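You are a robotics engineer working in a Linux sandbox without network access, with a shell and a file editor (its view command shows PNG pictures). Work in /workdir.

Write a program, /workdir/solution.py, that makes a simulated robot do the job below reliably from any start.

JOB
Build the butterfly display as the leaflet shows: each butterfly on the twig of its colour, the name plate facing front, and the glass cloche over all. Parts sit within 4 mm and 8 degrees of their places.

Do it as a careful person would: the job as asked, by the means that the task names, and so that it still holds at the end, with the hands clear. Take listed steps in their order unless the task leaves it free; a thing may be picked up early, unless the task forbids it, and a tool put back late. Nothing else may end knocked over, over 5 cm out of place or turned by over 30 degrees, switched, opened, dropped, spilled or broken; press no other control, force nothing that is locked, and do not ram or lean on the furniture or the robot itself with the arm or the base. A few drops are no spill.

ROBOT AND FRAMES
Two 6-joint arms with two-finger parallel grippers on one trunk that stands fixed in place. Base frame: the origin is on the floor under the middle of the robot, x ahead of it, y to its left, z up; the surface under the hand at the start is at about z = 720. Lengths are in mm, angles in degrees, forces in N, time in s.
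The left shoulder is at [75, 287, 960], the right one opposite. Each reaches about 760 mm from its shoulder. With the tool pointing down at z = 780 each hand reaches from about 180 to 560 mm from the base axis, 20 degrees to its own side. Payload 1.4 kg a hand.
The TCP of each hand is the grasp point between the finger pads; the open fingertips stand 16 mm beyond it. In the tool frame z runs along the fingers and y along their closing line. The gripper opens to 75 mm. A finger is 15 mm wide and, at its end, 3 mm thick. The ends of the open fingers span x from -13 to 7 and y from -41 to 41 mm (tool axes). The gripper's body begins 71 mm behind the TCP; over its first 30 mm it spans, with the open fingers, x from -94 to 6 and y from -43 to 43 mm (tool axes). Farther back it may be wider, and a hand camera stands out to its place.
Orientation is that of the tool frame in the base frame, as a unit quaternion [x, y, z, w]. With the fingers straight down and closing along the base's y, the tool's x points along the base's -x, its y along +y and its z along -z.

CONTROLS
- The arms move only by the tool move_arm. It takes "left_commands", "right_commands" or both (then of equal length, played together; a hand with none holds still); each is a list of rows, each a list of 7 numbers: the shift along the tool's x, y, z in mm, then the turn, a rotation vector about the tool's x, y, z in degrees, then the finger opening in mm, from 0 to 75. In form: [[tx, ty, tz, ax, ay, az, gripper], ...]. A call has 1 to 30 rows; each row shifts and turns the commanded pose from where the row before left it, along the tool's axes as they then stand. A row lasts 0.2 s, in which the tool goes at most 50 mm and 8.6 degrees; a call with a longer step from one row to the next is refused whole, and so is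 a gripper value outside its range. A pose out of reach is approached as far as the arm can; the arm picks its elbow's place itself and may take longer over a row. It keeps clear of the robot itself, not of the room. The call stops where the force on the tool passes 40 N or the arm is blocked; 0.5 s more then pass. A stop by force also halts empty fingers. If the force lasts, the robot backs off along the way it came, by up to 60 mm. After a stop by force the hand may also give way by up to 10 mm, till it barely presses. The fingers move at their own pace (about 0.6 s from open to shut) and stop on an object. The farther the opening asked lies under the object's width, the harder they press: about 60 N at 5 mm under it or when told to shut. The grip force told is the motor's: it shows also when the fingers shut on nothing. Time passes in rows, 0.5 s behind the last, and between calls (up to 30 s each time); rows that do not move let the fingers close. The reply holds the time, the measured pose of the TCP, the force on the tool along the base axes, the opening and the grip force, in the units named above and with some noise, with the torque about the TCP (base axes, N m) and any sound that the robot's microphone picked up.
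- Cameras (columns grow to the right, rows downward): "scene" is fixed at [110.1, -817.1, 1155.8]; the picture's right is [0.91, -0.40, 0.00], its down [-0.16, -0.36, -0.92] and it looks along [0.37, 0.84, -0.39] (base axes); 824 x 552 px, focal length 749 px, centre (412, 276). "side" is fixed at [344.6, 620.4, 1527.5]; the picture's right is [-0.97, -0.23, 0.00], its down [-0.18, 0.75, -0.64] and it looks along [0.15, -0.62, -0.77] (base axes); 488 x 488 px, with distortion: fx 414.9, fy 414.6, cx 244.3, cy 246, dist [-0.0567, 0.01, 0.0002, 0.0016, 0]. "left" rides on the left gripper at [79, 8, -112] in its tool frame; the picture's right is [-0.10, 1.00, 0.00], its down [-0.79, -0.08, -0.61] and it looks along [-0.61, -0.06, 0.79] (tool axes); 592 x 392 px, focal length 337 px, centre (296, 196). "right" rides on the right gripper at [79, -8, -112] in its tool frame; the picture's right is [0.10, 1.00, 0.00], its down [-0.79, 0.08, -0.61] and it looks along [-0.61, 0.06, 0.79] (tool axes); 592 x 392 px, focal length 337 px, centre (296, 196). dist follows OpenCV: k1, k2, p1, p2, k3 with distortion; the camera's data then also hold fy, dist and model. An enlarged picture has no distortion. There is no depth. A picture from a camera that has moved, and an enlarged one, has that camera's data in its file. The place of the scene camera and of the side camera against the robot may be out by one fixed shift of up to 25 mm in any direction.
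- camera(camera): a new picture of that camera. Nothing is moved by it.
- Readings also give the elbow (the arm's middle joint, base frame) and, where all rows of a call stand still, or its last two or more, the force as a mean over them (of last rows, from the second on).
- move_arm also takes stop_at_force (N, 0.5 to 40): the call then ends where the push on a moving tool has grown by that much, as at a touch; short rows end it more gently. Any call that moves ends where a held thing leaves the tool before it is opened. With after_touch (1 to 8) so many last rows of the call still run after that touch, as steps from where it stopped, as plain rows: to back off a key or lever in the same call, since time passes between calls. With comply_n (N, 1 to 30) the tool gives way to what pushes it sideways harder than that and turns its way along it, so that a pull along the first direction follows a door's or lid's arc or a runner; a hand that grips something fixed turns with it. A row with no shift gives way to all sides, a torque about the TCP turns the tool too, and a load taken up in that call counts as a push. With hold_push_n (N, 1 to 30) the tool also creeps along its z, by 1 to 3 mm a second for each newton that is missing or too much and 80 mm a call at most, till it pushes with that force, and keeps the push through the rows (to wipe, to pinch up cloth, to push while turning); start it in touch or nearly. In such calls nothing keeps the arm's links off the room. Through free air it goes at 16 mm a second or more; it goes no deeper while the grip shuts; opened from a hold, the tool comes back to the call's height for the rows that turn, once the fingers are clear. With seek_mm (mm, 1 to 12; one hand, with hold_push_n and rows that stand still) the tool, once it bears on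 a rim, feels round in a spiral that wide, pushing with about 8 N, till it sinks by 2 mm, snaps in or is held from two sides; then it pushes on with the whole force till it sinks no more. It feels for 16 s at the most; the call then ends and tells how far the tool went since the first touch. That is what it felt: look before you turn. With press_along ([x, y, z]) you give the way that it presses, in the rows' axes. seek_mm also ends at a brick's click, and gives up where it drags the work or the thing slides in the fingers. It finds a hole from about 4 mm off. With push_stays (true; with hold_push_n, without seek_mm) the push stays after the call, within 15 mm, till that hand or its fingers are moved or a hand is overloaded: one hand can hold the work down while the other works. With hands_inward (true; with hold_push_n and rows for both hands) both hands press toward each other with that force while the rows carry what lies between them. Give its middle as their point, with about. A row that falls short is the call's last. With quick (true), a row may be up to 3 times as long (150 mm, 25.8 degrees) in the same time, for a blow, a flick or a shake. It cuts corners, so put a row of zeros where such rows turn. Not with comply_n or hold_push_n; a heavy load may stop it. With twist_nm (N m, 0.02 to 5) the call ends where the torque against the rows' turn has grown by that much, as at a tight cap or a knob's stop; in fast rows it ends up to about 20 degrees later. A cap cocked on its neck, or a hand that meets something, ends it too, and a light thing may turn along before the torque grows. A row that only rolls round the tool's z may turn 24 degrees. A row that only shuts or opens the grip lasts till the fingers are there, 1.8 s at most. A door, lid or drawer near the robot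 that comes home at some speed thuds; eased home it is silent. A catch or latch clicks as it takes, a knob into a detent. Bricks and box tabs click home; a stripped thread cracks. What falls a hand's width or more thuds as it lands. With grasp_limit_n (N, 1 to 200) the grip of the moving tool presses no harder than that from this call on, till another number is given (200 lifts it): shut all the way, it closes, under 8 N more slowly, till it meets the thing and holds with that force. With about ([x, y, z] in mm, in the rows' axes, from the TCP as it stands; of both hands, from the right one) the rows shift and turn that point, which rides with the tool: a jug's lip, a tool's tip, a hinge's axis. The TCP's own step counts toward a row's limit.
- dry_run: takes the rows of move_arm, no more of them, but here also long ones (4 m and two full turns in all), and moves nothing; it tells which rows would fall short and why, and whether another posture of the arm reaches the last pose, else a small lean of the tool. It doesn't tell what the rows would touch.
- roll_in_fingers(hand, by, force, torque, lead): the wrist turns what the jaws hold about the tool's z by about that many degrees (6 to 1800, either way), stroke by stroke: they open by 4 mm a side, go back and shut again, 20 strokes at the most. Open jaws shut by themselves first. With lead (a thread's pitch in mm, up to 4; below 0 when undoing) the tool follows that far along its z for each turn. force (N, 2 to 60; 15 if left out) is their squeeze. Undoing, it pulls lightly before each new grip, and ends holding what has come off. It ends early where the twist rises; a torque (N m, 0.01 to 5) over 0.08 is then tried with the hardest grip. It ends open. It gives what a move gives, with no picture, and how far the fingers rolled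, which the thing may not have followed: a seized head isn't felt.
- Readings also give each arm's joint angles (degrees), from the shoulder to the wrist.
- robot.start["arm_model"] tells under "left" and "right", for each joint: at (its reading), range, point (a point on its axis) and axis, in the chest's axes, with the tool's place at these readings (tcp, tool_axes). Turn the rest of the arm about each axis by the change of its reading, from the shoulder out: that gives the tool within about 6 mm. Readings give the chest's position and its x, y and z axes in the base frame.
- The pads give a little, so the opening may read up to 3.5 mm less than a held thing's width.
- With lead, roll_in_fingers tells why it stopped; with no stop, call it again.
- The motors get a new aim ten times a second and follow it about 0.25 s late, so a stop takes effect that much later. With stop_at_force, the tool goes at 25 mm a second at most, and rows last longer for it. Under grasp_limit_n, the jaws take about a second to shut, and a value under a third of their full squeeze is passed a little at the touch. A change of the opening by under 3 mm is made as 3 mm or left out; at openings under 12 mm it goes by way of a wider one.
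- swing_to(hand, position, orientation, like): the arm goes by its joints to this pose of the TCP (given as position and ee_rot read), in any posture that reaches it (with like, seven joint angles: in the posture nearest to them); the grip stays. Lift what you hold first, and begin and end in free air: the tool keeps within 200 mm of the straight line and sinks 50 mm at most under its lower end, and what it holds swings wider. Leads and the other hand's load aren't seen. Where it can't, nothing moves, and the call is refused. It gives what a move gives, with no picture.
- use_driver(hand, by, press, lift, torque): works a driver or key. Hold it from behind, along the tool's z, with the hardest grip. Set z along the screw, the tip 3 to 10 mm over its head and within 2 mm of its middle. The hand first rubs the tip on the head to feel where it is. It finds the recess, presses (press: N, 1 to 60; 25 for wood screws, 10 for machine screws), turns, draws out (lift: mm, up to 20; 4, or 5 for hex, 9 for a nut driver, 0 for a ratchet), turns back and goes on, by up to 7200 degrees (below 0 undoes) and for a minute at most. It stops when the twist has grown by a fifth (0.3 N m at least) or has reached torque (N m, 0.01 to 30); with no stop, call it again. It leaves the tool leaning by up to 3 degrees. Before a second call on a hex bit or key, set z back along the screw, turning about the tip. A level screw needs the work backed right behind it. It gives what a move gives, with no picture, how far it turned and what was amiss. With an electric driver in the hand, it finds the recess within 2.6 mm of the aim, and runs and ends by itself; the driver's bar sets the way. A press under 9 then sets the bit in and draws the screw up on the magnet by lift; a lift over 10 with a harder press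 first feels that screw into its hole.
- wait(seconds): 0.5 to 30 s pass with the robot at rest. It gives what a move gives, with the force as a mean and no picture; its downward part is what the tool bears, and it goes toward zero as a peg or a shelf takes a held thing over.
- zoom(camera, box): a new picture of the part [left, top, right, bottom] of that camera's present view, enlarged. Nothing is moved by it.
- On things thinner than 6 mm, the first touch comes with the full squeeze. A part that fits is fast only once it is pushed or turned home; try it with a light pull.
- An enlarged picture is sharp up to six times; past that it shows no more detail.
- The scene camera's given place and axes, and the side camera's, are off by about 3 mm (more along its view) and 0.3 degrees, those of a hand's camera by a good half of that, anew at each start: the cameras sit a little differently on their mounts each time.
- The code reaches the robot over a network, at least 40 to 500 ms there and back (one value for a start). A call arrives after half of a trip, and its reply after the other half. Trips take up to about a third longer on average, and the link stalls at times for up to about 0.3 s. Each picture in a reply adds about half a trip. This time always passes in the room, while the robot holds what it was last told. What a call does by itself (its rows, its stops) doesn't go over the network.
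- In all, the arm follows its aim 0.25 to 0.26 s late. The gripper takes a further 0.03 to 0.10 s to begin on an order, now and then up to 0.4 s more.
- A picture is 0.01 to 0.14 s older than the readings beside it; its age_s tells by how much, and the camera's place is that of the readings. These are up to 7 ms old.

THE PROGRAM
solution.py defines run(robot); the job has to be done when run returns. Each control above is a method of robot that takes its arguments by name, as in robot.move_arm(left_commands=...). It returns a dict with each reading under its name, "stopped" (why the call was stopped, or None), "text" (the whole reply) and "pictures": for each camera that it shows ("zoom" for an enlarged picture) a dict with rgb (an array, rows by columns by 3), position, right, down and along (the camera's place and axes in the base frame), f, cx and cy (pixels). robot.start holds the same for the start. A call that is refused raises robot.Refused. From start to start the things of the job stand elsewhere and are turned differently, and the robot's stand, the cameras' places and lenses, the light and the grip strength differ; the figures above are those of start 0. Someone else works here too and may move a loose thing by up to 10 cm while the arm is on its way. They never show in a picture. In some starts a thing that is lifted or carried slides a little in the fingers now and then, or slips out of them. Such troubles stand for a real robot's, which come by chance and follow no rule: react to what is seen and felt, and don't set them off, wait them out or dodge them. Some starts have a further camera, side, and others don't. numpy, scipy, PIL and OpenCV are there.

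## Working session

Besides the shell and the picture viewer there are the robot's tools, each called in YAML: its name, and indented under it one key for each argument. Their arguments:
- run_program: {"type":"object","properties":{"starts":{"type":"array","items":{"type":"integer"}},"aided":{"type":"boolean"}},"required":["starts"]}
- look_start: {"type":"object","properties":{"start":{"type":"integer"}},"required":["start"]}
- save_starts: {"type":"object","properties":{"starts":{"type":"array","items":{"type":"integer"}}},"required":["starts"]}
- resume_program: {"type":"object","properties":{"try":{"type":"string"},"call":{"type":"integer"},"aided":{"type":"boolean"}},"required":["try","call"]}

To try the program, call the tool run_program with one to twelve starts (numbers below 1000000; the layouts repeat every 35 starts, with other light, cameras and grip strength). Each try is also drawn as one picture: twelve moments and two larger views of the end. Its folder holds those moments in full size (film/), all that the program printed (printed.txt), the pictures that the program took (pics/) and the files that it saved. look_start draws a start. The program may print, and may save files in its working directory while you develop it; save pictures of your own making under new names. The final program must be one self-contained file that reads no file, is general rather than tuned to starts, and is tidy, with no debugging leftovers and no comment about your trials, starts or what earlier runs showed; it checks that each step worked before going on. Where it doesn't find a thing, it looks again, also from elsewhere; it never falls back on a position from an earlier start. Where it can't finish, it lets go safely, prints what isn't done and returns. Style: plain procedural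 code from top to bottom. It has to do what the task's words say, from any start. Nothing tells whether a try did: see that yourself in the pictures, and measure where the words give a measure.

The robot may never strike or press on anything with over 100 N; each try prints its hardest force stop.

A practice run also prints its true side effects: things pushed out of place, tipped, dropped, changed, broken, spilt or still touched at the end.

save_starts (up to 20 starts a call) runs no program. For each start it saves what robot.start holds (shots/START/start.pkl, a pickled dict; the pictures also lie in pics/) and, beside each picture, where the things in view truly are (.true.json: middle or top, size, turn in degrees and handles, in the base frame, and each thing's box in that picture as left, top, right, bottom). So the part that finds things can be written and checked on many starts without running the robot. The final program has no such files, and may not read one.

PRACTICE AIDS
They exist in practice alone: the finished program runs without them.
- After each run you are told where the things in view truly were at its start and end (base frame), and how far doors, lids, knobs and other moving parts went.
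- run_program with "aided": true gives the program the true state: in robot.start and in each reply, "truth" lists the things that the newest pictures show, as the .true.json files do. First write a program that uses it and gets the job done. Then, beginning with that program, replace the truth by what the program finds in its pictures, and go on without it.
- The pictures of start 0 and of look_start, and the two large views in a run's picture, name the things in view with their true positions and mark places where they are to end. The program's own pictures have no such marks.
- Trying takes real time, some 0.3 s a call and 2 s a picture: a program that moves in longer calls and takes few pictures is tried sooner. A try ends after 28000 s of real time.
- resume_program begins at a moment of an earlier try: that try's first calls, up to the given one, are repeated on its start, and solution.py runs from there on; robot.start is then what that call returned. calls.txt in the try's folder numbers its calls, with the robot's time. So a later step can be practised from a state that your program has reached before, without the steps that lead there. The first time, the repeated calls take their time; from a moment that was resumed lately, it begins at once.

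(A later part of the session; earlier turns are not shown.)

```bash
cd /workdir && cat src/c_vision.py
```

```text
# ------------------------------------------------------------------ vision

# hue, half width of hue, least and most saturation, least and most brightness
COLOURS = {
    "moss": (76, 18, 0.40, 0.85, 0.15, 0.9), "green": (115, 22, 0.45, 1, 0.15, 1),
    "teal": (175, 20, 0.40, 1, 0.12, 1), "blue": (227, 16, 0.50, 1, 0.15, 1),
    "purple": (273, 18, 0.38, 1, 0.12, 1), "pink": (340, 14, 0.25, 0.62, 0.3, 1),
    "red": (4, 10, 0.64, 1, 0.15, 1), "orange": (25, 7, 0.74, 1, 0.33, 1),
    "yellow": (47, 8, 0.62, 1, 0.25, 1), "gold": (40, 6, 0.6, 0.9, 0.2, 0.85),
    "olive": (42, 10, 0.45, 0.8, 0.12, 0.6), "brown": (24, 5, 0.53, 0.88, 0.08, 0.48),
    "bark": (27, 7, 0.33, 0.62, 0.1, 0.55), "twig": (27, 7, 0.33, 0.62, 0.1, 0.55),
    "wood": (31, 6, 0.38, 0.7, 0.25, 1), "white": (30, 180, 0, 0.17, 0.35, 1),
    "stem": (35, 25, 0.08, 0.42, 0.2, 1), "pin": (30, 180, 0, 0.4, 0.1, 1),
    "shell": (43, 6, 0.62, 0.9, 0.25, 1), "mahogany": (16, 8, 0.4, 0.85, 0.08, 0.6),
    "wing": (30, 180, 0, 0.45, 0, 0.5), "scales": (23, 6, 0.4, 0.9, 0.03, 0.72),
    "black": (30, 180, 0, 1, 0, 0.2), "finger": (30, 180, 0, 0.35, 0, 0.35),
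}
MOSS_RGB, DIMMEST = np.array([0.37, 0.42, 0.215]), 0.04


def picture_from(shot, pose, point, balance, fingers, other_arm):
    """A picture with its camera's pose, its pixels per mm at a point and what blocks its view.

    The fingers' pieces are placed in the camera's frame, the other arm's in the table frame.
    """
    rgb = cv2.GaussianBlur(shot["rgb"].astype(np.float32), (0, 0), 0.8) * np.float32(balance / 255)
    return dict(log=np.log(rgb + DIMMEST), pose=pose, f=shot["f"], centre=np.array([shot["cx"], shot["cy"]]) - 0.5,
                scale=shot["f"] / norm(point - pose[:3, 3]), fingers=fingers, other_arm=other_arm, maps={})


def project(picture, points):
    local = (points - picture["pose"][:3, 3]) @ picture["pose"][:3, :3]
    return local[..., :2] / np.maximum(local[..., 2:], 1) * picture["f"] + picture["centre"]


def rays(picture, pixels):
    flat = (np.asarray(pixels) - picture["centre"]) / picture["f"]
    return unit(np.c_[flat, np.ones(len(flat))] @ picture["pose"][:3, :3].T)


def inside(picture, pixels, border=2):
    size = np.array(picture["log"].shape[1::-1])
    return ((pixels > border) & (pixels < size - 1 - border)).all(axis=-1)


def sample(image, pixels):
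    """The image's values at an array of rows by columns of pixel positions."""
    return cv2.remap(image, pixels.astype(np.float32), None, cv2.INTER_LINEAR,
                     borderMode=cv2.BORDER_REPLICATE)


def brush(picture, size):
    """A round kernel about size mm across."""
    return cv2.getStructuringElement(cv2.MORPH_ELLIPSE, (int(size * picture["scale"] / 2) * 2 + 3,) * 2)


def rim_lines(picture):
    """Thin lines that are greener than what lies beside them, as the edge of the glass is."""
    green = cv2.GaussianBlur(picture["log"][..., 1] - picture["log"][..., 0], (0, 0), 0.8)
    return np.tanh(np.maximum(cv2.morphologyEx(green, cv2.MORPH_TOPHAT, brush(picture, 7)) - 0.025, 0) / 0.08)


def mottled(picture, image):
    """The broad and mottled patches of an image, with their gaps filled."""
    shade, size = np.uint8(np.clip(picture["log"][..., 0] * 70 + 230, 0, 255)), len(brush(picture, 4))
    mottle = cv2.blur(np.float32(cv2.absdiff(shade, cv2.medianBlur(shade, size)).clip(0, 6)), (size, size))
    image = cv2.morphologyEx(image, cv2.MORPH_CLOSE, brush(picture, 0.6)) * np.clip(mottle - 1.3, 0, 1)
    return cv2.morphologyEx(image, cv2.MORPH_OPEN, brush(picture, 3))


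def colour_map(picture, colour, blur=0):
    """For each pixel, from 0 to 255, how well it matches a colour; the latest maps are kept."""
    maps = picture["maps"]
    if (colour, blur) in maps:
        image = maps.pop((colour, blur))
    elif blur:
        image = cv2.blur(colour_map(picture, colour), (2 * blur + 1, 2 * blur + 1))
    elif colour == "rim":
        image = np.uint8(255 * rim_lines(picture))
    else:
        hue, saturation, value = cv2.split(cv2.cvtColor(np.exp(picture["log"]) - DIMMEST, cv2.COLOR_RGB2HSV))
        middle, width, pale, deep, dark, bright = COLOURS[colour]
        misses = [(np.abs(wrap(hue - middle)) - width) / (0.5 * width), (pale - saturation) / 0.08,
                  (saturation - deep) / 0.08, (dark - value) / 0.07, (np.minimum(value, 1) - bright) / 0.12]
        image = np.clip(1 - np.max(misses, axis=0), 0, 1)
        image = np.uint8(255 * (mottled(picture, image) if colour == "scales" else image))
    if len(maps) > 18:
        del maps[next(iter(maps))]
    maps[colour, blur] = image
    return image


def likeness(picture, colour, pixels, blur=0):
    """From 0 to 1, how well the picture matches a colour at these pixels."""
    return sample(colour_map(picture, colour, blur), pixels) / 255


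def hidden(eye, points, blockers):
    """Which points cannot be seen from the eye because of (piece, pose) blockers."""
    blocked = np.zeros(len(points), bool)
    balls = np.array([pose @ piece["middle"] for piece, pose in blockers]).reshape(-1, 4)[:, :3] - eye
    sizes = np.array([piece["size"] for piece, _ in blockers])
    along = unit(points - eye) @ balls.T
    crossed = (norm(balls) ** 2 - along ** 2 < sizes ** 2) & (along - sizes < norm(points - eye)[:, None])
    for index in np.flatnonzero(crossed.any(axis=0)):
        (piece, pose), near = blockers[index], np.flatnonzero(crossed[:, index] & ~blocked)
        normals = piece["planes"][:, :3] @ pose[:3, :3].T
        offsets = piece["planes"][:, 3] + 0.25 - normals @ pose[:3, 3]
        start, end = points[near] @ normals.T + offsets, normals @ eye + offsets
        share = start / (start - end + 1e-9)
        enters = np.where(start > 0, np.where(end > 0, 2, share), 0).max(axis=1)
        leaves = np.where((start <= 0) & (end > 0), share, 1).min(axis=1)
        blocked[near] = enters < leaves
    return blocked


def unseen(picture, points, blockers):
    """Which points lie behind the blockers or the robot's hands in a picture."""
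    fingers = [(piece, picture["pose"] @ place) for piece, place in picture["fingers"]]
    return hidden(picture["pose"][:3, 3], points, [*blockers, *fingers, *picture["other_arm"]])


def outline(picture, name, pose, blockers):
    """The visible silhouette samples of a shape's pieces: place, tangent, outward, piece."""
    model, eye = SHAPES[name], picture["pose"][:3, 3]
    edges, owners = model["edges"], model["edges_owner"]
    view = apply(inv(pose), eye) - edges[:, :3]
    first, second = np.sum(edges[:, 6:9] * view, axis=1), np.sum(edges[:, 9:] * view, axis=1)
    keep = np.flatnonzero((first * second < 0) & np.isfinite(model["rough"][owners]))
    keep = keep[inside(picture, project(picture, apply(pose, edges[keep, :3])))]
    keep = keep[~unseen(picture, apply(pose, edges[keep, :3]), placed_pieces(name, pose) + blockers)]
    outward = edges[keep, 6:9] * np.abs(second[keep, None]) + edges[keep, 9:] * np.abs(first[keep, None])
    return edges[keep, :3], edges[keep, 3:6], unit(outward), owners[keep]


def find_edges(picture, points, tangents, outward, colours, reach):
    """Searches across each silhouette sample, reach mm each way, for the edge in the picture.

    Gives the normals of the planes through the eye and those edges, and their strengths.
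    """
    eye, pixels = picture["pose"][:3, 3], project(picture, points)
    across = np.cross(tangents, points - eye)
    across = unit(across * np.sign(np.sum(across * outward, axis=1))[:, None])
    normals = unit(project(picture, points + 0.05 * across) - pixels)
    spans = np.clip(reach * picture["f"] / norm(points - eye), 2, 40)[:, None]
    steps = np.arange(-int(spans.max()) - 4, int(spans.max()) + 5)
    line = pixels[:, None] + steps[:, None] * normals[:, None]
    profile = sample(picture["log"], line)
    change = profile[:, 4:-2] - profile[:, 2:-4]
    grey = change.mean(axis=2)
    contrast = np.hypot(grey, 1.5 * norm(change - grey[..., None]))
    strength = np.zeros_like(contrast)
    for colour in set(colours):
        rows = colours == colour
        if colour == "hole":
            contrast[rows] = np.maximum(grey[rows], 0)
            match = 1.0
        elif colour == "rim":
            contrast[rows] = likeness(picture, colour, line[rows], 1)[:, 3:-3] / 3
            match = 1.0
        elif colour == "knob":
            contrast[rows] = 2 * np.maximum(change[rows, :, 0] - change[rows, :, 1], 0)
            match = 1.0
        elif colour == "scales":
            like = likeness(picture, colour, line[rows], int(picture["scale"] / 2) + 1)
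            contrast[rows] = np.maximum(like[:, :-6] - like[:, 6:], 0) ** 2
            match = 1.0
        else:
            like = likeness(picture, colour, line[rows])
            match = (0.2 + 0.8 * np.maximum(like[:, :-6], like[:, 1:-5])) * (1 - 0.6 * like[:, 6:])
        strength[rows] = match * contrast[rows] / (contrast[rows] + 0.15)
    before, at, after = contrast[:, :-2], contrast[:, 1:-1], contrast[:, 2:]
    strength = strength[:, 1:-1] * ((at >= before) & (at > after))
    strength *= np.abs(steps[4:-4]) <= spans
    best = np.arange(len(points)), (strength * (1 - 0.4 * (steps[4:-4] / spans) ** 2)).argmax(axis=1)
    fine = (before - after)[best] / np.minimum(2 * (before - 2 * at + after)[best], -1e-6)
    found = pixels + (steps[4:-4][best[1]] + np.clip(fine, -0.5, 0.5))[:, None] * normals
    planes = unit(np.cross(rays(picture, found), tangents))
    return planes, strength[best] * inside(picture, found)


def moved(pose, step, centre):
    """The pose shifted and turned about a centre; step holds mm and degrees, table axes."""
    rotation = turn(step[..., 3:])
    return frame(rotation, centre - (rotation @ centre[..., None])[..., 0] + step[..., :3]) @ pose


def fit_edges(pictures, name, pose, doubt, blockers=(), reaches=(2.5, 1.5, 0.8, 0.6), slack=(0.7, 0.12)):
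    """Fits a thing's pose within its doubt, and the cameras' within their slack, to the edges seen.

    Doubt and slack are in mm and degrees. Gives the pose, the share of its outline
    that was found, the pictures with their new camera poses and the information matrix.
    """
    model, views = SHAPES[name], [dict(picture) for picture in pictures]
    prior = np.concatenate([np.repeat(each, 6 // len(each)) for each in [doubt] + [slack] * len(views)]) ** -2.0
    total = np.zeros(len(prior))
    for index, reach in enumerate(reaches):
        if index % 2 == 0:
            outlines = [outline(view, name, pose, list(blockers)) for view in views]
        found = {}
        for k, (view, (points, tangents, outward, owners)) in enumerate(zip(views, outlines), 1):
            if len(points) > 3:
                planes, strength = find_edges(view, apply(pose, points), tangents @ pose[:3, :3].T,
                                              outward @ pose[:3, :3].T, model["colours"][owners],
                                              reach + model["rough"][owners])
                found[k] = points, planes @ view["pose"][:3, :3], strength, model["rough"][owners]
        for _ in range(3):
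            centres = [apply(pose, model["middle"])] + [view["pose"][:3, 3] for view in views]
            matrix, vector, (good, count) = np.diag(prior), prior * total, np.zeros((2, len(views)))
            for k, (points, planes, strength, rough) in found.items():
                points, planes = apply(pose, points), planes @ views[k - 1]["pose"][:3, :3].T
                misses = np.sum(planes * (points - centres[k]), axis=1)
                grain = 0.2 + rough + 0.5 * norm(centres[0] - centres[k]) / views[k - 1]["f"]
                weights = strength / (1 + (misses / np.maximum(0.3 * reach, 0.6 * grain)) ** 2) / grain ** 2
                slopes = np.zeros((len(points), len(prior)))
                for mover, sign in ((0, 1), (k, -1)):
                    slopes[:, 6 * mover:6 * mover + 6] = sign * np.c_[
                        planes, np.radians(np.cross(points - centres[mover], planes))]
                matrix, vector = matrix + slopes.T * weights @ slopes, vector + slopes.T @ (weights * misses)
                good[k - 1], count[k - 1] = np.sum((strength > 0.15) & (np.abs(misses) < 1.5 * grain)), len(points)
            steps = -np.linalg.solve(matrix, vector).reshape(-1, 6)
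            total += steps.ravel()
            pose = moved(pose, steps[0], centres[0])
            for view, step, centre in zip(views, steps[1:], centres[1:]):
                view["pose"] = moved(view["pose"], step, centre)
    return dict(pose=pose, support=good.sum() / (count.sum() + 10), found=good, sought=count, pictures=views,
                information=matrix)


RANDOM = np.random.default_rng(0)
UNTELLING = (None, "hole", "pin", "twig", "wing", "knob")
FAINT = ("stem", "wood", "olive", "black")


def telling_spots(name):
    """Skin samples, about as many of each piece with a telling colour: place, normal, weight.

    An ornament also has spots round its body, which count against that colour.
    """
    model, chosen = SHAPES[name], []
    for index, piece in enumerate(model["pieces"]):
        if piece["colour"] not in UNTELLING:
            own = RANDOM.permutation(np.flatnonzero(model["skin_owner"] == index))
            chosen += list(own[:100 if index == 0 else 25 if piece["colour"] in FAINT else 50])
    spots, colours = np.c_[model["skin"][chosen], np.ones(len(chosen))], model["colours"][model["skin_owner"][chosen]]
    halo = spots[:100 * (name in RINGS)] * (1, 1, 1, 1, 1, 1, -1)
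    halo[:, :3] += 2.5 * halo[:, 3:6]
    return np.r_[spots, halo], np.r_[colours, colours[:len(halo)]]


SPOTS = {name: telling_spots(name) for name in SHAPES}
SPOTS["cloche"] = np.c_[ring(81.75, 0.5, sides=150), np.tile((0, 0, 1, 1), (150, 1))], np.full(150, "rim")


def spots_in_sight(picture, name, pose, blockers):
    """The spots that are in sight, and some beside the outline that count against a colour."""
    (spots, colours), eye = SPOTS[name], picture["pose"][:3, 3]
    seen = ~unseen(picture, apply(pose, spots[:, :3]), placed_pieces(name, pose) + blockers) & (spots[:, 6] > 0)
    points, _, outward, owners = outline(picture, name, pose, blockers)
    shades, view = SHAPES[name]["colours"][owners], unit(apply(inv(pose), eye) - points)
    outward = unit(outward - view * np.sum(outward * view, axis=1)[:, None])
    halo = RANDOM.permutation(np.flatnonzero(~np.isin(shades, [*UNTELLING[1:], "rim"])))[:seen.sum() // 3]
    return (np.r_[spots[seen], np.c_[points + 2 * outward, outward, -np.ones(len(view))][halo]],
            np.r_[colours[seen], shades[halo]])


def colour_tallies(pictures, spot_sets, poses, blur):
    """For each colour and pose, how many spots agree with the pictures and how many are seen."""
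    tallies, axes = {}, np.swapaxes(poses[:, :3, :3], 1, 2)
    for picture, (spots, colours) in zip(pictures, spot_sets):
        points = spots[:, :3] @ axes + poses[:, None, :3, 3]
        view, pixels = picture["pose"][:3, 3] - points, project(picture, points)
        facing = np.einsum("...i,...i", unit(view), spots[:, 3:6] @ axes)
        facing = np.where(spots[:, 6] > 0, 3 * facing, 2 - 5 * np.abs(facing))
        weights = spots[:, 6] * np.clip(facing, 0, 1) * inside(picture, pixels)
        size = int(blur * picture["f"] / norm(picture["pose"][:3, 3] - poses[0, :3, 3]))
        for colour in set(colours):
            rows = colours == colour
            agreed = likeness(picture, colour, pixels[:, rows], size) * weights[:, rows]
            counts = np.array([agreed, np.maximum(weights[:, rows], 0)]).sum(axis=2)
            tallies[colour] = tallies.get(colour, 0) + counts
    return tallies


def colour_scores(pictures, spot_sets, poses, blur):
    """For each pose, up to 1, how well the colours in the pictures agree with the spots."""
    agreed, seen = sum(colour_tallies(pictures, spot_sets, poses, blur).values(), np.zeros((2, len(poses))))
    return agreed / (seen + 8)


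def search(pictures, name, seeds, doubt, blockers=None, rounds=7, count=400):
    """Improves poses by trial: copies the best ones with ever smaller random changes.

    doubt gives the first changes in mm and degrees. With blockers the seeds lie
    close together, and only what is in sight at the first counts. Gives pose and score.
    """
    spot_sets = [SPOTS[name] if blockers is None else spots_in_sight(picture, name, seeds[0], blockers)
                 for picture in pictures]
    poses, spread = np.asarray(seeds), np.repeat(doubt, 6 // len(doubt))
    middle = np.r_[SHAPES[name]["middle"], 1]
    for index in range(rounds + 1):
        scores = colour_scores(pictures, spot_sets, poses, 2.0 if index < 4 else 0.7)
        if blockers is not None:
            strays = np.c_[((poses - seeds[0]) @ middle)[:, :3], turn_of(poses @ inv(seeds[0]))]
            scores -= 0.006 * norm(strays / spread) ** 2
        best = poses[np.argsort(-scores)[:count // 16]]
        parents = best[RANDOM.integers(len(best), size=count)]
        steps = RANDOM.normal(size=(count, 6)) * spread * 0.7 ** index
        poses = np.concatenate([best, moved(parents, steps, (parents @ middle)[:, :3])])
    return best[0], scores.max()
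```

```bash
cd /workdir && cat src/d_motion.py
```

```text
# ------------------------------------------------------------------ motion

REST = np.array([0.0, -8.0, 78.0, 70.0, 0.0, 0.0])
OPEN, ARMS_APART = 75.0, 30.0


def reading_of(reply, hand):
    return frame(Rotation.from_quat(reply[hand + "_ee_rot"]).as_matrix(), reply[hand + "_position"])


def camera_of(shot):
    return frame(np.array([shot["right"], shot["down"], shot["along"]]).T, shot["position"])


def new_arm(start, hand):
    reading, shot = reading_of(start, hand), start["pictures"][hand]
    lens = inv(reading) @ camera_of(shot)
    return dict(hand=hand, command=reading, joints=joints_for(hand, reading), play=0.0,
                offsets=np.zeros(6), mount=shift(0, 0, -MOSS_HEIGHT), lens=lens, camera=lens,
                f=shot["f"], centre=np.array([shot["cx"], shot["cy"]]), balance=np.ones(3),
                size=np.array(shot["rgb"].shape[1::-1]), opening=OPEN, width=start[hand + "_width"],
                holds=None, held=None, drift=np.zeros(3), gripped=0.0, load=0.0,
                friction=np.zeros(6), aim=joints_for(hand, reading), watched=np.zeros(3))


def other_arm(cell, arm):
    return cell["arms"][OTHER[arm["hand"]]]


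def tool_of(arm):
    return true_tool(arm, arm["joints"])


def held_pose(arm):
    return tool_of(arm) @ arm["held"]


def command_for(arm, joints):
    """The pose to command so that the motors come to these angles against friction and load."""
    return links(arm["hand"], joints + arm["friction"] - give(arm, joints))[-1]


def set_aim(arm, joints):
    """Notes the angles that the motors are sent to, and to which side friction then holds them back."""
    friction = arm["friction"] + FRICTION_RATE * (joints - arm["aim"])
    arm.update(aim=joints, friction=np.clip(friction, -FRICTION_LAG, FRICTION_LAG))


def send(cell, arm, poses, speed=1.0, **options):
    """Commands a run of poses in the robot's frame; tells whether the call was stopped."""
    rows = []
    for pose in poses:
        step = inv(arm["command"]) @ pose
        count = int(max(norm(step[:3, 3]) / 48, norm(turn_of(step)) / 8.3) / speed) + 1
        for index in range(count):
            row = inv(between(np.eye(4), step, index / count)) @ between(np.eye(4), step, (index + 1) / count)
            rows.append([*map(float, row[:3, 3]), *map(float, turn_of(row)), float(arm["opening"])])
        arm["command"] = pose
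    fell_short = False
    for first in range(0, len(rows), 30):
        reply = cell["robot"].move_arm(**{arm["hand"] + "_commands": rows[first:first + 30]}, **options)
        for hand, each in cell["arms"].items():
            joints = joints_for(hand, reading_of(reply, hand))
            play = np.clip(each["play"] + each["joints"][0] - joints[0], -FIRST_JOINT_PLAY, FIRST_JOINT_PLAY)
            each.update(joints=joints, play=play, width=reply[hand + "_width"])
        fell_short = fell_short or "out of reach" in reply["text"]
        if reply["stopped"]:
            break
    lag = inv(command_for(arm, arm["joints"])) @ arm["command"]
    if reply["stopped"] or (fell_short and (norm(lag[:3, 3]) > 10 or norm(turn_of(lag)) > 2)):
        arm.update(command=command_for(arm, arm["joints"]), aim=arm["joints"])
    return bool(reply["stopped"])


def set_fingers(cell, arm, opening, **options):
    arm["opening"] = opening
    send(cell, arm, [arm["command"]] * 2, **options)


def drive(cell, arm, joints, speed):
    """Sends the motors straight to these angles."""
    if not joint_room(joints) > -3:
        raise Trouble("a pose is out of the %s arm's reach" % arm["hand"])
    set_aim(arm, joints)
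    send(cell, arm, [command_for(arm, joints)], speed)


def nudge(cell, arm, pose, share=1.0, speed=0.3):
    """Moves straight by a share of the way from where the tool is to a pose."""
    drive(cell, arm, arm["aim"] + share * (motor_joints(arm, pose) - arm["joints"]), speed)


def miss_of(arm, pose):
    """The way that the tool, or the foot of a part that it holds, has to go to a pose, and the angle."""
    tool, foot = tool_of(arm), arm["held"][:3, 3] if arm["holds"] else np.zeros(3)
    return apply(pose, foot) - apply(tool, foot), norm(turn_of(inv(tool) @ pose))


def approach(cell, arm, pose, share=1.0, speed=0.17):
    """Nudges the tool toward a pose; a turn too small for the wrist to make is left out."""
    way, angle = miss_of(arm, pose)
    nudge(cell, arm, pose if angle > 0.8 else shift(way) @ tool_of(arm), share, speed)


def settle(cell, arm, pose, within=0.8, tries=5):
    """Nudges the tool until the readings put it at a pose."""
    for index in range(tries):
        way, angle = miss_of(arm, pose)
        if norm(way) < within and angle < within + 0.5:
            break
        approach(cell, arm, pose, 1.0 if index == 0 else 0.8)


def sheet(corner, across, up, spacing=14):
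    """Points over a parallelogram."""
    u, v = (np.linspace(0, 1, int(norm(np.array(side)) / spacing) + 2) for side in (across, up))
    return (np.array(corner) + u[:, None, None] * np.array(across) + v[:, None] * np.array(up)).reshape(-1, 3)


BEAM = np.r_[sheet((160, -485, 825), (0, 970, 0), (0, 0, 70)), sheet((100, -485, 895), (0, 970, 0), (60, 0, 0))]
LEAFLET = sheet((172, -200, TABLE), (0, 800, 0), (120, 0, 280), 20)


def obstacles(cell, arm, without=(), other_at=None):
    """Points on all that this arm must not touch, highest first; each with a margin.

    The other arm counts as standing at the joint angles other_at, if they are given.
    """
    groups = [(apply(arm["mount"], BEAM), 12), (LEAFLET, 8)]
    for name, pose in cell["poses"].items():
        if name not in without:
            groups.append((apply(pose, SHAPES[name]["cloud"]), 4 if name == "cloche" else 0))
    if "cloche" not in cell["poses"] and not any(each["holds"] == "cloche" for each in cell["arms"].values()):
        groups.append((sheet((-60, 180, 178), (230, 0, 0), (0, 340, 0)), 4))
    if other_at is not None:
        groups += [(apply(pose, piece["skin"][:, :3]), ARMS_APART)
                   for piece, pose in carried_pieces(other_arm(cell, arm), other_at)]
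    cloud = np.concatenate([np.c_[points, np.full(len(points), margin)] for points, margin in groups])
    return cloud[np.argsort(-cloud[:, 2])].T.copy()


def carried_pieces(arm, joints):
    pieces = arm_pieces(arm, joints, max(arm["width"], arm["opening"]))
    if arm["holds"]:
        pieces.append((SHAPES[arm["holds"]]["hull"], true_tool(arm, joints) @ arm["held"]))
    return pieces


def floor_under(points):
    on_tray = (np.abs(points[..., 0] + 16) < 152) & (np.abs(points[..., 1] - 3) < 439)
    return np.where(on_tray, TRAY - 0.5, TABLE)


def clearance(pieces, cloud, enough, floor=True):
    """The least gap between (piece, pose) pairs and a cloud or the floor, up to enough."""
    least = enough
    for piece, pose in pieces:
        corners = apply(pose, piece["corners"])
        low, high = corners.min(axis=0) - enough - ARMS_APART, corners.max(axis=0) + enough + ARMS_APART
        if floor:
            least = min(least, (corners[:, 2] - floor_under(corners)).min())
        near = cloud[:, np.searchsorted(-cloud[2], -high[2]):np.searchsorted(-cloud[2], -low[2])]
        near = near[:, (near[0] > low[0]) & (near[0] < high[0]) & (near[1] > low[1]) & (near[1] < high[1])]
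        if near.size:
            local = (near[:3].T - pose[:3, 3]) @ pose[:3, :3]
            least = min(least, -(depth_in(piece, local) + near[3]).max())
    return least


def leg(arm, start, end, spacing):
    """Joint angles from start to end, so that no part of the hand moves farther between two."""
    count = int(np.abs(end - start) @ (8, 7, 6, 4, 3, 2) / spacing) + 2
    return np.linspace(start, end, count)


def route(arm, goal, cloud):
    """Corners of a way in joint angles that stays clear, lifted as far as it has to be."""
    start = arm["joints"]
    gaps = [clearance(carried_pieces(arm, joints), cloud, 14) - 1 for joints in (start, goal)]

    def is_clear(corners):
        for begin, end in zip(corners, corners[1:]):
            for joints in leg(arm, begin, end, 14):
                ramps = [gap + 0.02 * (np.abs(joints - near) @ (8, 7, 6, 4, 3, 2))
                         for gap, near in zip(gaps, (start, goal))]
                if joint_room(joints) < -2 or clearance(carried_pieces(arm, joints), cloud, 14) < min(13, *ramps):
                    return False
        return True

    def lifted(joints, lift):
        return np.clip(joints + lift * np.array([0, -1, 0, 0.3, 0, 0]), JOINT_LOW + 1, JOINT_HIGH - 1)

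    lifts = sorted(itertools.product((0, 6, 12, 20, 30), repeat=2), key=sum)
    ways = [[lifted(start, first), lifted(goal, last)] for first, last in lifts]
    ways += [[first, REST, last] for first, last in ways]
    ways += [[first, (first + last) / 2 + RANDOM.normal(size=6) * 18, last] for first, last in ways[:25] * 6]
    for way in ways:
        corners = [start] + [joints for joints in way if np.abs(joints - start).max() > 0
                             and np.abs(joints - goal).max() > 0] + [goal]
        if is_clear(corners):
            return corners
    return None


def stand_back(cell, arm):
    """Takes an empty hand to its resting place, if there is a way."""
    if not arm["holds"] and np.abs(arm["joints"] - REST).max() > 5:
        corners = route(arm, REST, obstacles(cell, arm, other_at=other_arm(cell, arm)["joints"]))
        if corners is not None:
            follow(cell, arm, corners)


def try_travel(cell, arm, goal):
    """Takes the arm to these joint angles, if there is a way; the other arm makes room."""
    if joint_room(goal) < -2:
        return False
    other = other_arm(cell, arm)
    cloud = obstacles(cell, arm, other_at=other["joints"])
    crowded = clearance(carried_pieces(arm, goal), cloud[:, cloud[3] == ARMS_APART], 30, False) < 30
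    corners = None if crowded and not other["holds"] else route(arm, goal, cloud)
    if corners is None and not other["holds"]:
        stand_back(cell, other)
        corners = route(arm, goal, obstacles(cell, arm, other_at=other["joints"]))
    if corners is not None:
        follow(cell, arm, corners)
    return corners is not None


def travel(cell, arm, goal):
    if not try_travel(cell, arm, goal):
        raise Trouble("there is no clear way for the %s arm" % arm["hand"])


def follow(cell, arm, corners):
    poses, speed = [], 0.5 if arm["load"] else 0.95
    for begin, end in zip(corners, corners[1:]):
        fine = links(arm["hand"], np.linspace(begin, end, 40))[-1]
        steps = inv(fine[:-1]) @ fine[1:]
        rows = np.cumsum(np.r_[0, np.maximum(norm(steps[:, :3, 3]) / 48, norm(turn_of(steps)) / 8.3)]) / speed
        count = int(rows[-1] * 1.03) + 1
        marks = np.r_[0.4, np.arange(1, count + 1) - 0.4, count, count] / count
        shares = np.interp(np.sort(marks) * rows[-1], rows, np.linspace(0, 1, 40))
        set_aim(arm, end)
        poses += list(command_for(arm, begin + shares[:, None] * (end - begin)))
    if send(cell, arm, poses[:-1]):
        raise Trouble("the %s arm was stopped on its way" % arm["hand"])
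```

```bash
cd /workdir && cat src/e_looking.py src/f_finding.py
```

```text
# ----------------------------------------------------------------- looking

def photograph(cell, arm, point, radius):
    """A picture by this hand's camera, enlarged to a ball round a point."""
    local = apply(inv(tool_of(arm) @ arm["camera"]), point)
    half = np.clip(radius * arm["f"] / max(local[2], 1) / arm["size"][1], 1 / 12, 0.5) * arm["size"]
    middle = np.clip(arm["centre"] + arm["f"] * local[:2] / max(local[2], 1), half, arm["size"] - half)
    reply = cell["robot"].zoom(camera=arm["hand"], box=[*map(float, middle - half), *map(float, middle + half)])
    shot = reply["pictures"]["zoom"]
    joints = joints_for(arm["hand"], camera_of(shot) @ inv(arm["lens"]))
    fingers = [(piece, inv(arm["camera"]) @ place) for piece, place in hand_pieces(arm["width"])[:8]]
    other = other_arm(cell, arm)
    picture = picture_from(shot, true_tool(arm, joints) @ arm["camera"], point, arm["balance"], fingers,
                           arm_pieces(other, other["joints"], other["width"]))
    return dict(picture, joints=joints, play=arm["play"])


def standing_pieces(cell, without=()):
    """The pieces of all things at rest that can hide something."""
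    return [piece for name, pose in cell["poses"].items() if name not in without
            for piece in placed_pieces(name, pose)]


def viewpoints(arm, point, distances, pitches):
    """Reachable joint angles that show a point beyond the fingertips, with the camera's places."""
    yaw, pitch, distance = (grid.ravel() for grid in
                            np.meshgrid(np.arange(-120, 121, 12.0), pitches, distances))
    tools = pointing(yaw, pitch)
    cameras = tools @ arm["camera"]
    eyes = point - distance[:, None] * (cameras[:, :3, :3] @ unit(np.array([0, -0.3, 1])))
    tools[:, :3, 3] = eyes - cameras[:, :3, 3]
    joints = rough_joints(arm, tools)
    reachable = joint_room(joints) > 4
    return joints[reachable], eyes[reachable]


def go_to_best(cell, arm, joints, costs, gap=25):
    """Travels to the cheapest of these postures that is clear; tells whether there was one."""
    other = other_arm(cell, arm)
    cloud = obstacles(cell, arm, other_at=other["joints"] if other["holds"] else REST)
    clear = (goal for goal in joints[np.argsort(costs)] if clearance(carried_pieces(arm, goal), cloud, gap) >= gap)
    return any(try_travel(cell, arm, goal) for goal in itertools.islice(clear, 8))


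def look_at(cell, arm, point, radius, count, distances, side=np.zeros(3)):
    """Pictures of a ball round a point, from directions that differ well and lie toward a side."""
    pictures, other = [], other_arm(cell, arm)
    if norm(tool_of(other)[:2, 3] - point[:2]) < 300:
        stand_back(cell, other)
    joints, eyes = viewpoints(arm, point, distances, (-8, 4, 14, 24, 34))
    blind = hidden(point, eyes, [(piece, pose) for piece, pose in standing_pieces(cell)
                                 if depth_in(piece, apply(inv(pose), [point]))[0] < -3])
    for _ in range(count):
        costs = (np.abs(joints - arm["joints"]).max(axis=1) / 8 + norm(eyes - point) / 12 + 25 * blind
                 - 70 * np.minimum(unit(eyes - point) @ side, 0.6))
        for picture in pictures:
            apart = np.degrees(np.arccos(np.clip(unit(eyes - point) @ unit(picture["pose"][:3, 3] - point), -1, 1)))
            costs += np.maximum(40 - apart, 0) ** 2 / 20
        if not go_to_best(cell, arm, joints, costs):
            raise Trouble("the %s hand finds no place to look from" % arm["hand"])
        pictures.append(photograph(cell, arm, point, radius))
    return pictures


def blobs(picture, colour, least):
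    """Rays to the patches of a colour, largest first, with their areas in square radians."""
    mask = (colour_map(picture, colour, 1) > 127).astype(np.uint8)
    _, _, stats, middles = cv2.connectedComponentsWithStats(mask)
    areas = stats[1:, cv2.CC_STAT_AREA] / picture["f"] ** 2
    order = [index for index in np.argsort(-areas) if areas[index] > least]
    return rays(picture, middles[1:][order]), areas[order]


def sight_base(picture, guess, doubt):
    """The base's pose in one picture, with the weights of its six values; None if unsure."""
    for _ in range(3):
        pose = search([picture], "base", [guess], doubt, [])[0]
        turns = fit_edges([picture], "base", pose, (20, 10), reaches=(5, 4, 3, 2))["pose"] @ spin(2, np.arange(0, 360, 1.5))
        pose = turns[colour_scores([picture], [SPOTS["base"]], turns, 2).argmax()]
        fit = fit_edges([picture], "base", pose, (20, 10), reaches=(4, 3, 2.5, 1.5, 1, 0.7), slack=(0.4, 0.04))
        if fit["support"] > 0.72:
            return fit["pose"], np.linalg.cholesky(inv(inv(fit["information"])[:6, :6])).T
    return None


def find_base(cell):
    """Looks over the table for the moss and makes the base's frame the table frame."""
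    for point, hand in itertools.product(((490, -50, 0), (430, 100, 0), (520, -200, 0)), HANDS[::-1]):
        arm, point = cell["arms"][hand], np.array(point, float)
        joints, eyes = viewpoints(arm, point, (360, 390), (4, 16))
        travel(cell, arm, joints[np.abs(joints - REST).max(axis=1).argmin()])
        picture = photograph(cell, arm, point, 190)
        eye = picture["pose"][:3, 3]
        for ray in blobs(picture, "moss", 0.01)[0][:3]:
            middle = eye - ray * eye[2] / ray[2]
            sighting = sight_base(photograph(cell, arm, middle, 100), shift(middle), (12, 2))
            if sighting:
                base = shift(sighting[0][:2, 3].tolist() + [0]) @ spin(2, heading(sighting[0][:, 0]))
                for each in cell["arms"].values():
                    each["mount"] = inv(base) @ each["mount"]
                cell["poses"].update(base=np.eye(4), tray=np.eye(4))
                return
        travel(cell, arm, REST)
    raise Trouble("the base was not found")


def calibrate(cell, arm):
    """Fits the arm's mounting, joint offsets and camera to pictures of the base."""
    start, values, sightings, used, greens = dict(arm), np.zeros(18), [], [], []
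    doubts, middle = np.repeat([25, 2, 1.5, 1.5, 1.5, 0.2], 3), SHAPES["base"]["middle"]
    shoulder = shift(SHOULDER[arm["hand"]])

    def tuned(values):
        return dict(mount=start["mount"] @ shoulder @ twist(values[:6]) @ inv(shoulder),
                    offsets=values[6:12], camera=arm["lens"] @ twist(values[12:]))

    def residuals(values):
        joints, play, seen, weights = map(np.array, zip(*sightings))
        trial = dict(arm, play=play, **tuned(values))
        bases = true_tool(trial, joints) @ trial["camera"] @ seen
        errors = np.c_[bases[:, :3, :3] @ middle + bases[:, :3, 3] - middle, turn_of(bases)]
        return np.r_[(weights @ errors[..., None]).ravel(), values / doubts]

    while len(sightings) < 10:
        if len(used) > 18:
            raise Trouble("the %s camera does not see the base well" % arm["hand"])
        early = len(sightings) < 2
        joints, eyes = viewpoints(arm, np.zeros(3), (330, 400) if early else (250, 320, 400), (-8, 4, 16, 28, 38))
        tips = true_tool(arm, joints)[:, 2, 3]
        costs = np.abs(joints - arm["joints"]).max(axis=1) / 8 + 1000 * (tips < (150 if early else 100))
        if used:
            costs -= np.min([norm((joints - each) * (2, 1, 1, 1, 1, 0.5)) for each in used], axis=0)
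        go_to_best(cell, arm, joints, costs, 50 if early else 25)
        used.append(arm["joints"])
        picture = photograph(cell, arm, np.zeros(3), 130 if early else 95)
        sighting = sight_base(picture, np.eye(4), (15, 2) if len(sightings) < 3 else (5, 1))
        if sighting:
            sightings.append((picture["joints"], picture["play"], inv(picture["pose"]) @ sighting[0], sighting[1]))
            values = least_squares(residuals, values, 4, 2.5)
            arm.update(tuned(values))
            moss = project(picture, apply(sighting[0], ring(55, 0)))
            greens.append(np.exp(np.median(sample(picture["log"], moss[None])[0], axis=0)) - DIMMEST)
    arm["balance"] = MOSS_RGB / np.median(greens, axis=0)


# ----------------------------------------------------------------- finding

BUTTERFLIES = [colour + " butterfly" for colour in (*LOWER_SLEEVES, *UPPER_SLEEVES)]
KEY_COLOURS = {"lower branch": ("green", "blue", "orange"), "upper branch": ("purple", "teal", "pink"),
               "toadstool": ("red",), "snail": ("shell",), "fir cone": ("scales",), "name plate": ("gold",),
               **{name: (name.split()[0], "brown") for name in BUTTERFLIES}}
LEFT_PLACES = [(60, 180), (-130, 190), (-140, 380), (-40, 480)]
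RIGHT_PLACES = [(-110, -30), (0, -170), (-50, -330)]
ALL_PLACES = [(x, y) for x in (-150, 50) for y in range(-400, 501, 180)]
LIKELY, SURE = 0.38, 0.55
STANDING, TIGHT = (3, 3, 1, 0.1, 0.1, 0.1), (0.3, 0.04)
NEAR, FAR = (2.5, 1.5, 0.8, 0.6), (8, 6, 4, 2.5, 1.5, 0.8)
FRONT, PIVOT = np.array([-1.0, 0.0, 0.0]), (0, 0, 9)
HOLDERS = {"name plate": shift([(-140, 0, -31)]),
           **dict.fromkeys(BUTTERFLIES, shift([(*at, -31.4) for at in RACK_HOLES]))}
ATTITUDES = frame(Rotation.random(900, 0).as_matrix())
UPRIGHTS = spin(2, np.arange(0, 360, 10.0))
STABLE_TILTS = {"fir cone": (0, 90), "snail": (0, 90), "toadstool": (0, 76, 156)}


def attitudes_of(name):
    """Sets of attitudes in which a part may lie."""
    if name in STABLE_TILTS:
        return [turns @ spin(1, tilt) for tilt in STABLE_TILTS[name]
                for turns in np.split(UPRIGHTS, 3 if tilt == 90 else 1)]
    return [UPRIGHTS, ATTITUDES]


def plausibility(name, pose):
    """Below 1 for a pose in which a part would not rest by itself."""
    unsteady = min(abs(tilt_of(pose) - tilt) for tilt in STABLE_TILTS.get(name, [tilt_of(pose)]))
    return np.interp(unsteady, (15, 35), (1, 0.75))


def middle_of(name, pose):
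    return apply(pose, SHAPES[name]["middle"])


def in_sight(picture, points, blockers=()):
    seen = inside(picture, project(picture, points))
    seen[seen] = ~unseen(picture, points[seen], blockers)
    return seen


def height_over_floor(name, poses):
    corners = SHAPES[name]["hull"]["corners"] @ np.swapaxes(poses[..., :3, :3], -1, -2) + poses[..., None, :3, 3]
    return (corners[..., 2] - floor_under(corners)).min(axis=-1)


def is_free(point, known):
    """Whether a point lies clear of the known things."""
    return all(norm(apply(pose, SHAPES[name]["cloud"]) - point).min() > 6
               for name, pose in known.items() if name != "tray")


def glimpses(pictures, colour, size, known):
    """Points at which patches of a colour, about size mm across, line up in the pictures."""
    heights, lines = np.arange(-42, 150, 2.0), []
    alike = [(pose @ piece["middle"])[:3] for name, place in known.items()
             for piece, pose in placed_pieces(name, place) if piece["colour"] == colour]
    for picture in pictures:
        eye = picture["pose"][:3, 3]
        for ray, area in zip(*blobs(picture, colour, (0.3 * size / eye[2]) ** 2)):
            explained = any(norm(np.cross(point - eye, ray)) < 7 for point in alike)
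            if ray[2] < -0.3 and area < (2 * size / eye[2]) ** 2 and not explained:
                lines.append(eye + np.outer((heights - eye[2]) / ray[2], ray))
    if not lines:
        return []
    points = np.concatenate(lines[:300])
    agreed, count = np.zeros(len(points)), np.full(len(points), 1.0)
    for picture in pictures:
        pixels, seen = project(picture, points)[None], in_sight(picture, points)
        blur = int(0.25 * size * picture["f"] / picture["pose"][2, 3])
        near, wide = (likeness(picture, colour, pixels, each)[0] for each in (blur, 6 * blur + 3))
        agreed, count = agreed + seen * (near - wide), count + seen
    scores = (agreed / count * (np.abs(points[:, 0] + 10) < 280) * (np.abs(points[:, 1]) < 650)
              * ((points[:, 2] < 45) | (norm(points[:, :2]) < 110)))
    chosen = []
    for index in np.argsort(-scores)[:1500]:
        point = points[index]
        if scores[index] > 0.1 and len(chosen) < 6 and all(norm(point - each) > size for each in chosen):
            if is_free(point, known):
                chosen.append(point)
    return chosen


def wing_colour(pictures, name, pose, spot_sets):
    """The colour that most of a butterfly's wing spots show, if any shows clearly."""
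    wings = [spots[(colours == name.split()[0]) & (spots[:, 6] > 0)] for spots, colours in spot_sets]
    votes = {colour: colour_scores(pictures, [(spots, np.full(len(spots), colour)) for spots in wings],
                                   pose[None], 0.5)[0] for colour in (*LOWER_SLEEVES, *UPPER_SLEEVES)}
    return max(votes, key=votes.get) if max(votes.values()) > 0.3 else None


def rating_of(name, fit, blockers):
    """From 0 to 1, how well the pictures bear out a fitted part's outline and each of its colours."""
    pictures, pose = fit["pictures"], fit["pose"]
    spot_sets = [spots_in_sight(picture, name, pose, blockers) for picture in pictures]
    shares = [(max(agreed[0], 0) + 3) / (seen[0] + 5)
              for colour, (agreed, seen) in colour_tallies(pictures, spot_sets, pose[None], 0.5).items()
              if colour not in FAINT] or [0.6]
    rating = np.sqrt(np.exp(np.mean(np.log(shares))) * fit["support"])
    if name in BUTTERFLIES and pose[2, 3] < 10:
        rating *= {name.split()[0]: 1, None: 0.75}.get(wing_colour(pictures, name, pose, spot_sets), 0.4)
    return rating


def match(cell, pictures, name, pose, doubt, slack=(0.9, 0.15)):
    """Fits a part near a pose to the pictures; gives its pose and a rating from 0 to 1."""
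    blockers = standing_pieces(cell, [name])
    fits = [fit_edges(pictures, name, start, doubt, blockers, slack=slack)
            for start in (pose, search(pictures, name, [pose], doubt, blockers)[0])]
    return max(((fit["pose"], rating_of(name, fit, blockers)) for fit in fits), key=lambda guess: guess[1])


def note_move(cell, name, change):
    """Notes that a thing has moved, and with it all that is seated on it."""
    cell["poses"][name] = change @ cell["poses"][name]
    for part in cell["done"]:
        if SEATS[part][0] == name and part in cell["poses"]:
            note_move(cell, part, change)


def host_fit(pictures, host, pose, blockers, reaches=NEAR):
    """Fits the cameras to a host that stands at a pose; a branch may have turned and tipped in its socket."""
    return fit_edges(pictures, host, pose, (0.1, 2 if host in STANDS else 0.3), blockers, reaches,
                     (reaches[0] / 2, 0.15))


def host_starts(host, pose):
    """The poses from which a host is sought, the likeliest first."""
    if host not in STANDS:
        return [pose]
    pivot = apply(pose, PIVOT)
    upright = moved(pose, np.r_[0, 0, 0, turn_of(swing(pose[:3, 2], UP))], pivot)
    turns = np.r_[np.outer((0, -4, 4, -8, 8), UP), ring(4, 0, sides=6)]
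    return [pose, *moved(upright, np.c_[0 * turns, turns], pivot)]


def registered(cell, pictures, host, blockers=()):
    """The pictures with their cameras placed by a host that they show; None if they do not show it."""
    known, blockers = cell["poses"][host], standing_pieces(cell, [host]) + list(blockers)
    enough, fits = 0.35 if host == "base" else 0.5, []
    for picture in pictures:
        best = dict(support=enough, pose=known, pictures=[picture])
        for reaches, start in itertools.product((NEAR, FAR), host_starts(host, known)):
            if best["support"] < 0.72:
                fit = host_fit([picture], host, start, blockers, reaches)
                fit["support"] -= 0.04 * (start is not known) + 0.12 * (reaches is FAR)
                best = max(best, fit, key=lambda each: each["support"])
        fits.append(best)
    if all(each["support"] == enough for each in fits):
        return None
    joint = []
    for pose in (each["pose"] for each in fits if each["support"] > enough):
        views = [dict(each["pictures"][0], pose=shift(middle_of(host, pose) - middle_of(host, each["pose"]))
                      @ each["pictures"][0]["pose"]) for each in fits]
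        joint.append(host_fit(views, host, pose, blockers))
    fit = max(joint, key=lambda each: each["support"])
    if host in STANDS:
        note_move(cell, host, shift(apply(known, PIVOT) - apply(fit["pose"], PIVOT)) @ fit["pose"] @ inv(known))
    return [dict(view, pose=cell["poses"][host] @ inv(fit["pose"]) @ view["pose"]) for view in fit["pictures"]]


def follow_leads(cell, pictures, name, leads):
    """The poses that (point, seed poses) leads come to, with their ratings, best first."""
    found = []
    for point, seeds in leads:
        views = [picture for picture in pictures if in_sight(picture, point[None])[0]]
        views = sorted(views, key=lambda view: norm(view["pose"][:3, 3] - point))[:4]
        if name in STABLE_TILTS and views and norm(point[:2]) > 110:
            way = unit(sum(unit(view["pose"][:3, 3] - point) for view in views))
            seeds = np.r_[seeds, shift(np.outer(-height_over_floor(name, seeds), way / way[2])) @ seeds]
        heights = height_over_floor(name, seeds)
        seeds = seeds[(heights > -8) & ((heights < 20) | (norm(point[:2]) < 110))]
        if len(seeds) and views:
            doubt = (2, 8) if len(seeds) > 1 else (1, 2)
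            found.append((*search(views, name, seeds, doubt, rounds=5, count=160), views))
    found = sorted(found, key=lambda guess: -guess[1])[:5]
    found = [match(cell, views, name, pose, (2, 6)) for pose, _, views in found]
    return sorted(((pose, rating * plausibility(name, pose)) for pose, rating in found), key=lambda guess: -guess[1])


def guesses(cell, pictures, name):
    """Poses that a part may have anywhere in these pictures, with their ratings, best first."""
    if name == "cloche":
        return [cloche_guess(cell, pictures)]
    found = follow_leads(cell, pictures, name, [(middle_of(name, pose), pose[None]) for pose in HOLDERS.get(name, ())])
    known = {other: pose for other, pose in cell["poses"].items() if other not in (name, "cloche")}
    for colour in KEY_COLOURS[name]:
        if found and found[0][1] > 0.68:
            break
        corners = np.concatenate([piece["corners"] for piece in SHAPES[name]["pieces"] if piece["colour"] == colour])
        key, size = (corners.min(axis=0) + corners.max(axis=0)) / 2, min(np.ptp(corners, axis=0).max(), 25)
        leads = [(point, shift(point) @ turns @ shift(-key))
                 for point in glimpses(pictures, colour, size, known) for turns in attitudes_of(name)]
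        found += [guess for guess in follow_leads(cell, pictures, name, leads)
                  if is_free(middle_of(name, guess[0]), known)]
        found.sort(key=lambda guess: -guess[1])
    return found


def cloche_guess(cell, pictures):
    """The pose of the cloche upright on the tray, found by its rim, and its rating."""
    places = shift(sheet((-150, 100, TRAY), (330, 0, 0), (0, 430, 0), 4))
    scores = colour_scores(pictures, [SPOTS["cloche"]] * len(pictures), places, 3)
    pose, _ = search(pictures, "cloche", places[np.argsort(-scores)[:25]], (2, 2, 0.5, 0, 0, 0))
    return match(cell, pictures, "cloche", pose, STANDING)


def nearer_arm(cell, point):
    return min(cell["arms"].values(), key=lambda arm: norm(apply(arm["mount"], SHOULDER[arm["hand"]]) - point))


def survey(cell, places, count, side=np.zeros(3)):
    """Wide pictures of these places on the table."""
    pictures = []
    for place in places:
        point = np.r_[place, -20.0]
        pictures += look_at(cell, nearer_arm(cell, point), point, 150, count, (340, 400), side)
    return pictures


def take_stock(cell):
    """Looks over the tray and notes where each part lies, or seems to."""
    pictures = survey(cell, LEFT_PLACES, 2)
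    pose, rating = cloche_guess(cell, pictures)
    if rating > SURE - 0.1:
        cell["poses"]["cloche"] = pose
    pictures += survey(cell, RIGHT_PLACES, 2, FRONT)
    for name in sorted(KEY_COLOURS, key=lambda name: name in RINGS):
        for pose, rating in guesses(cell, pictures, name)[:1]:
            if rating > LIKELY:
                cell["poses"][name] = pose


def inspect(cell, name, pose):
    """Looks closely at a place where a part should be; tells whether it is there."""
    point, host = middle_of(name, pose), SEATS[name][0]
    near = host in cell["poses"] and norm(seat_of(cell, name)[:3, 3] - pose[:3, 3]) < 15
    arm, side = nearer_arm(cell, point), pose[:3, :3] @ FRONT * (name in HOLDERS and not near)
    if name == "cloche":
        pictures = look_at(cell, arm, pose[:3, 3], 105, 3, (300, 350, 400, 450))
    else:
        pictures = look_at(cell, arm, point, SHAPES[name]["radius"] + 25, 2 + (name in RINGS), (200, 250, 320),
                           -side if side[2] < -0.4 else side)
    if near:
        pictures = registered(cell, pictures, host, placed_pieces(name, pose)) or pictures
    pose, rating = match(cell, pictures, name, pose, STANDING if name == "cloche" and not near else (2, 5))
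    if rating * plausibility(name, pose) < (SURE if near else 0.72):
        pose, rating = max([(pose, rating * plausibility(name, pose))] + guesses(cell, pictures, name),
                           key=lambda guess: guess[1])
    if name in RINGS and tilt_of(pose) < 22 and not near:
        pose = moved(pose, np.r_[0, 0, 0, turn_of(swing(pose[:3, 2], UP))], middle_of(name, pose))
    sure = rating > SURE - 0.1 * (name == "cloche")
    if sure:
        cell["poses"][name] = pose
    return sure


def locate(cell, name):
    """Makes sure where a part lies: where it was last seen, else round there, else anywhere."""
    if name in cell["poses"]:
        last = cell["poses"].pop(name)
        cell["hints"][name] = middle_of(name, last)[:2]
        if inspect(cell, name, last):
            return
    hint = cell["hints"].get(name, (-40, -250 if name in HOLDERS else 300))
    for place in [hint] + sorted(ALL_PLACES, key=lambda place: norm(np.subtract(place, hint))):
        for pose, rating in guesses(cell, survey(cell, [place], 3), name)[:2]:
            if rating > LIKELY and inspect(cell, name, pose):
                return
    raise Trouble("it was not found")
```

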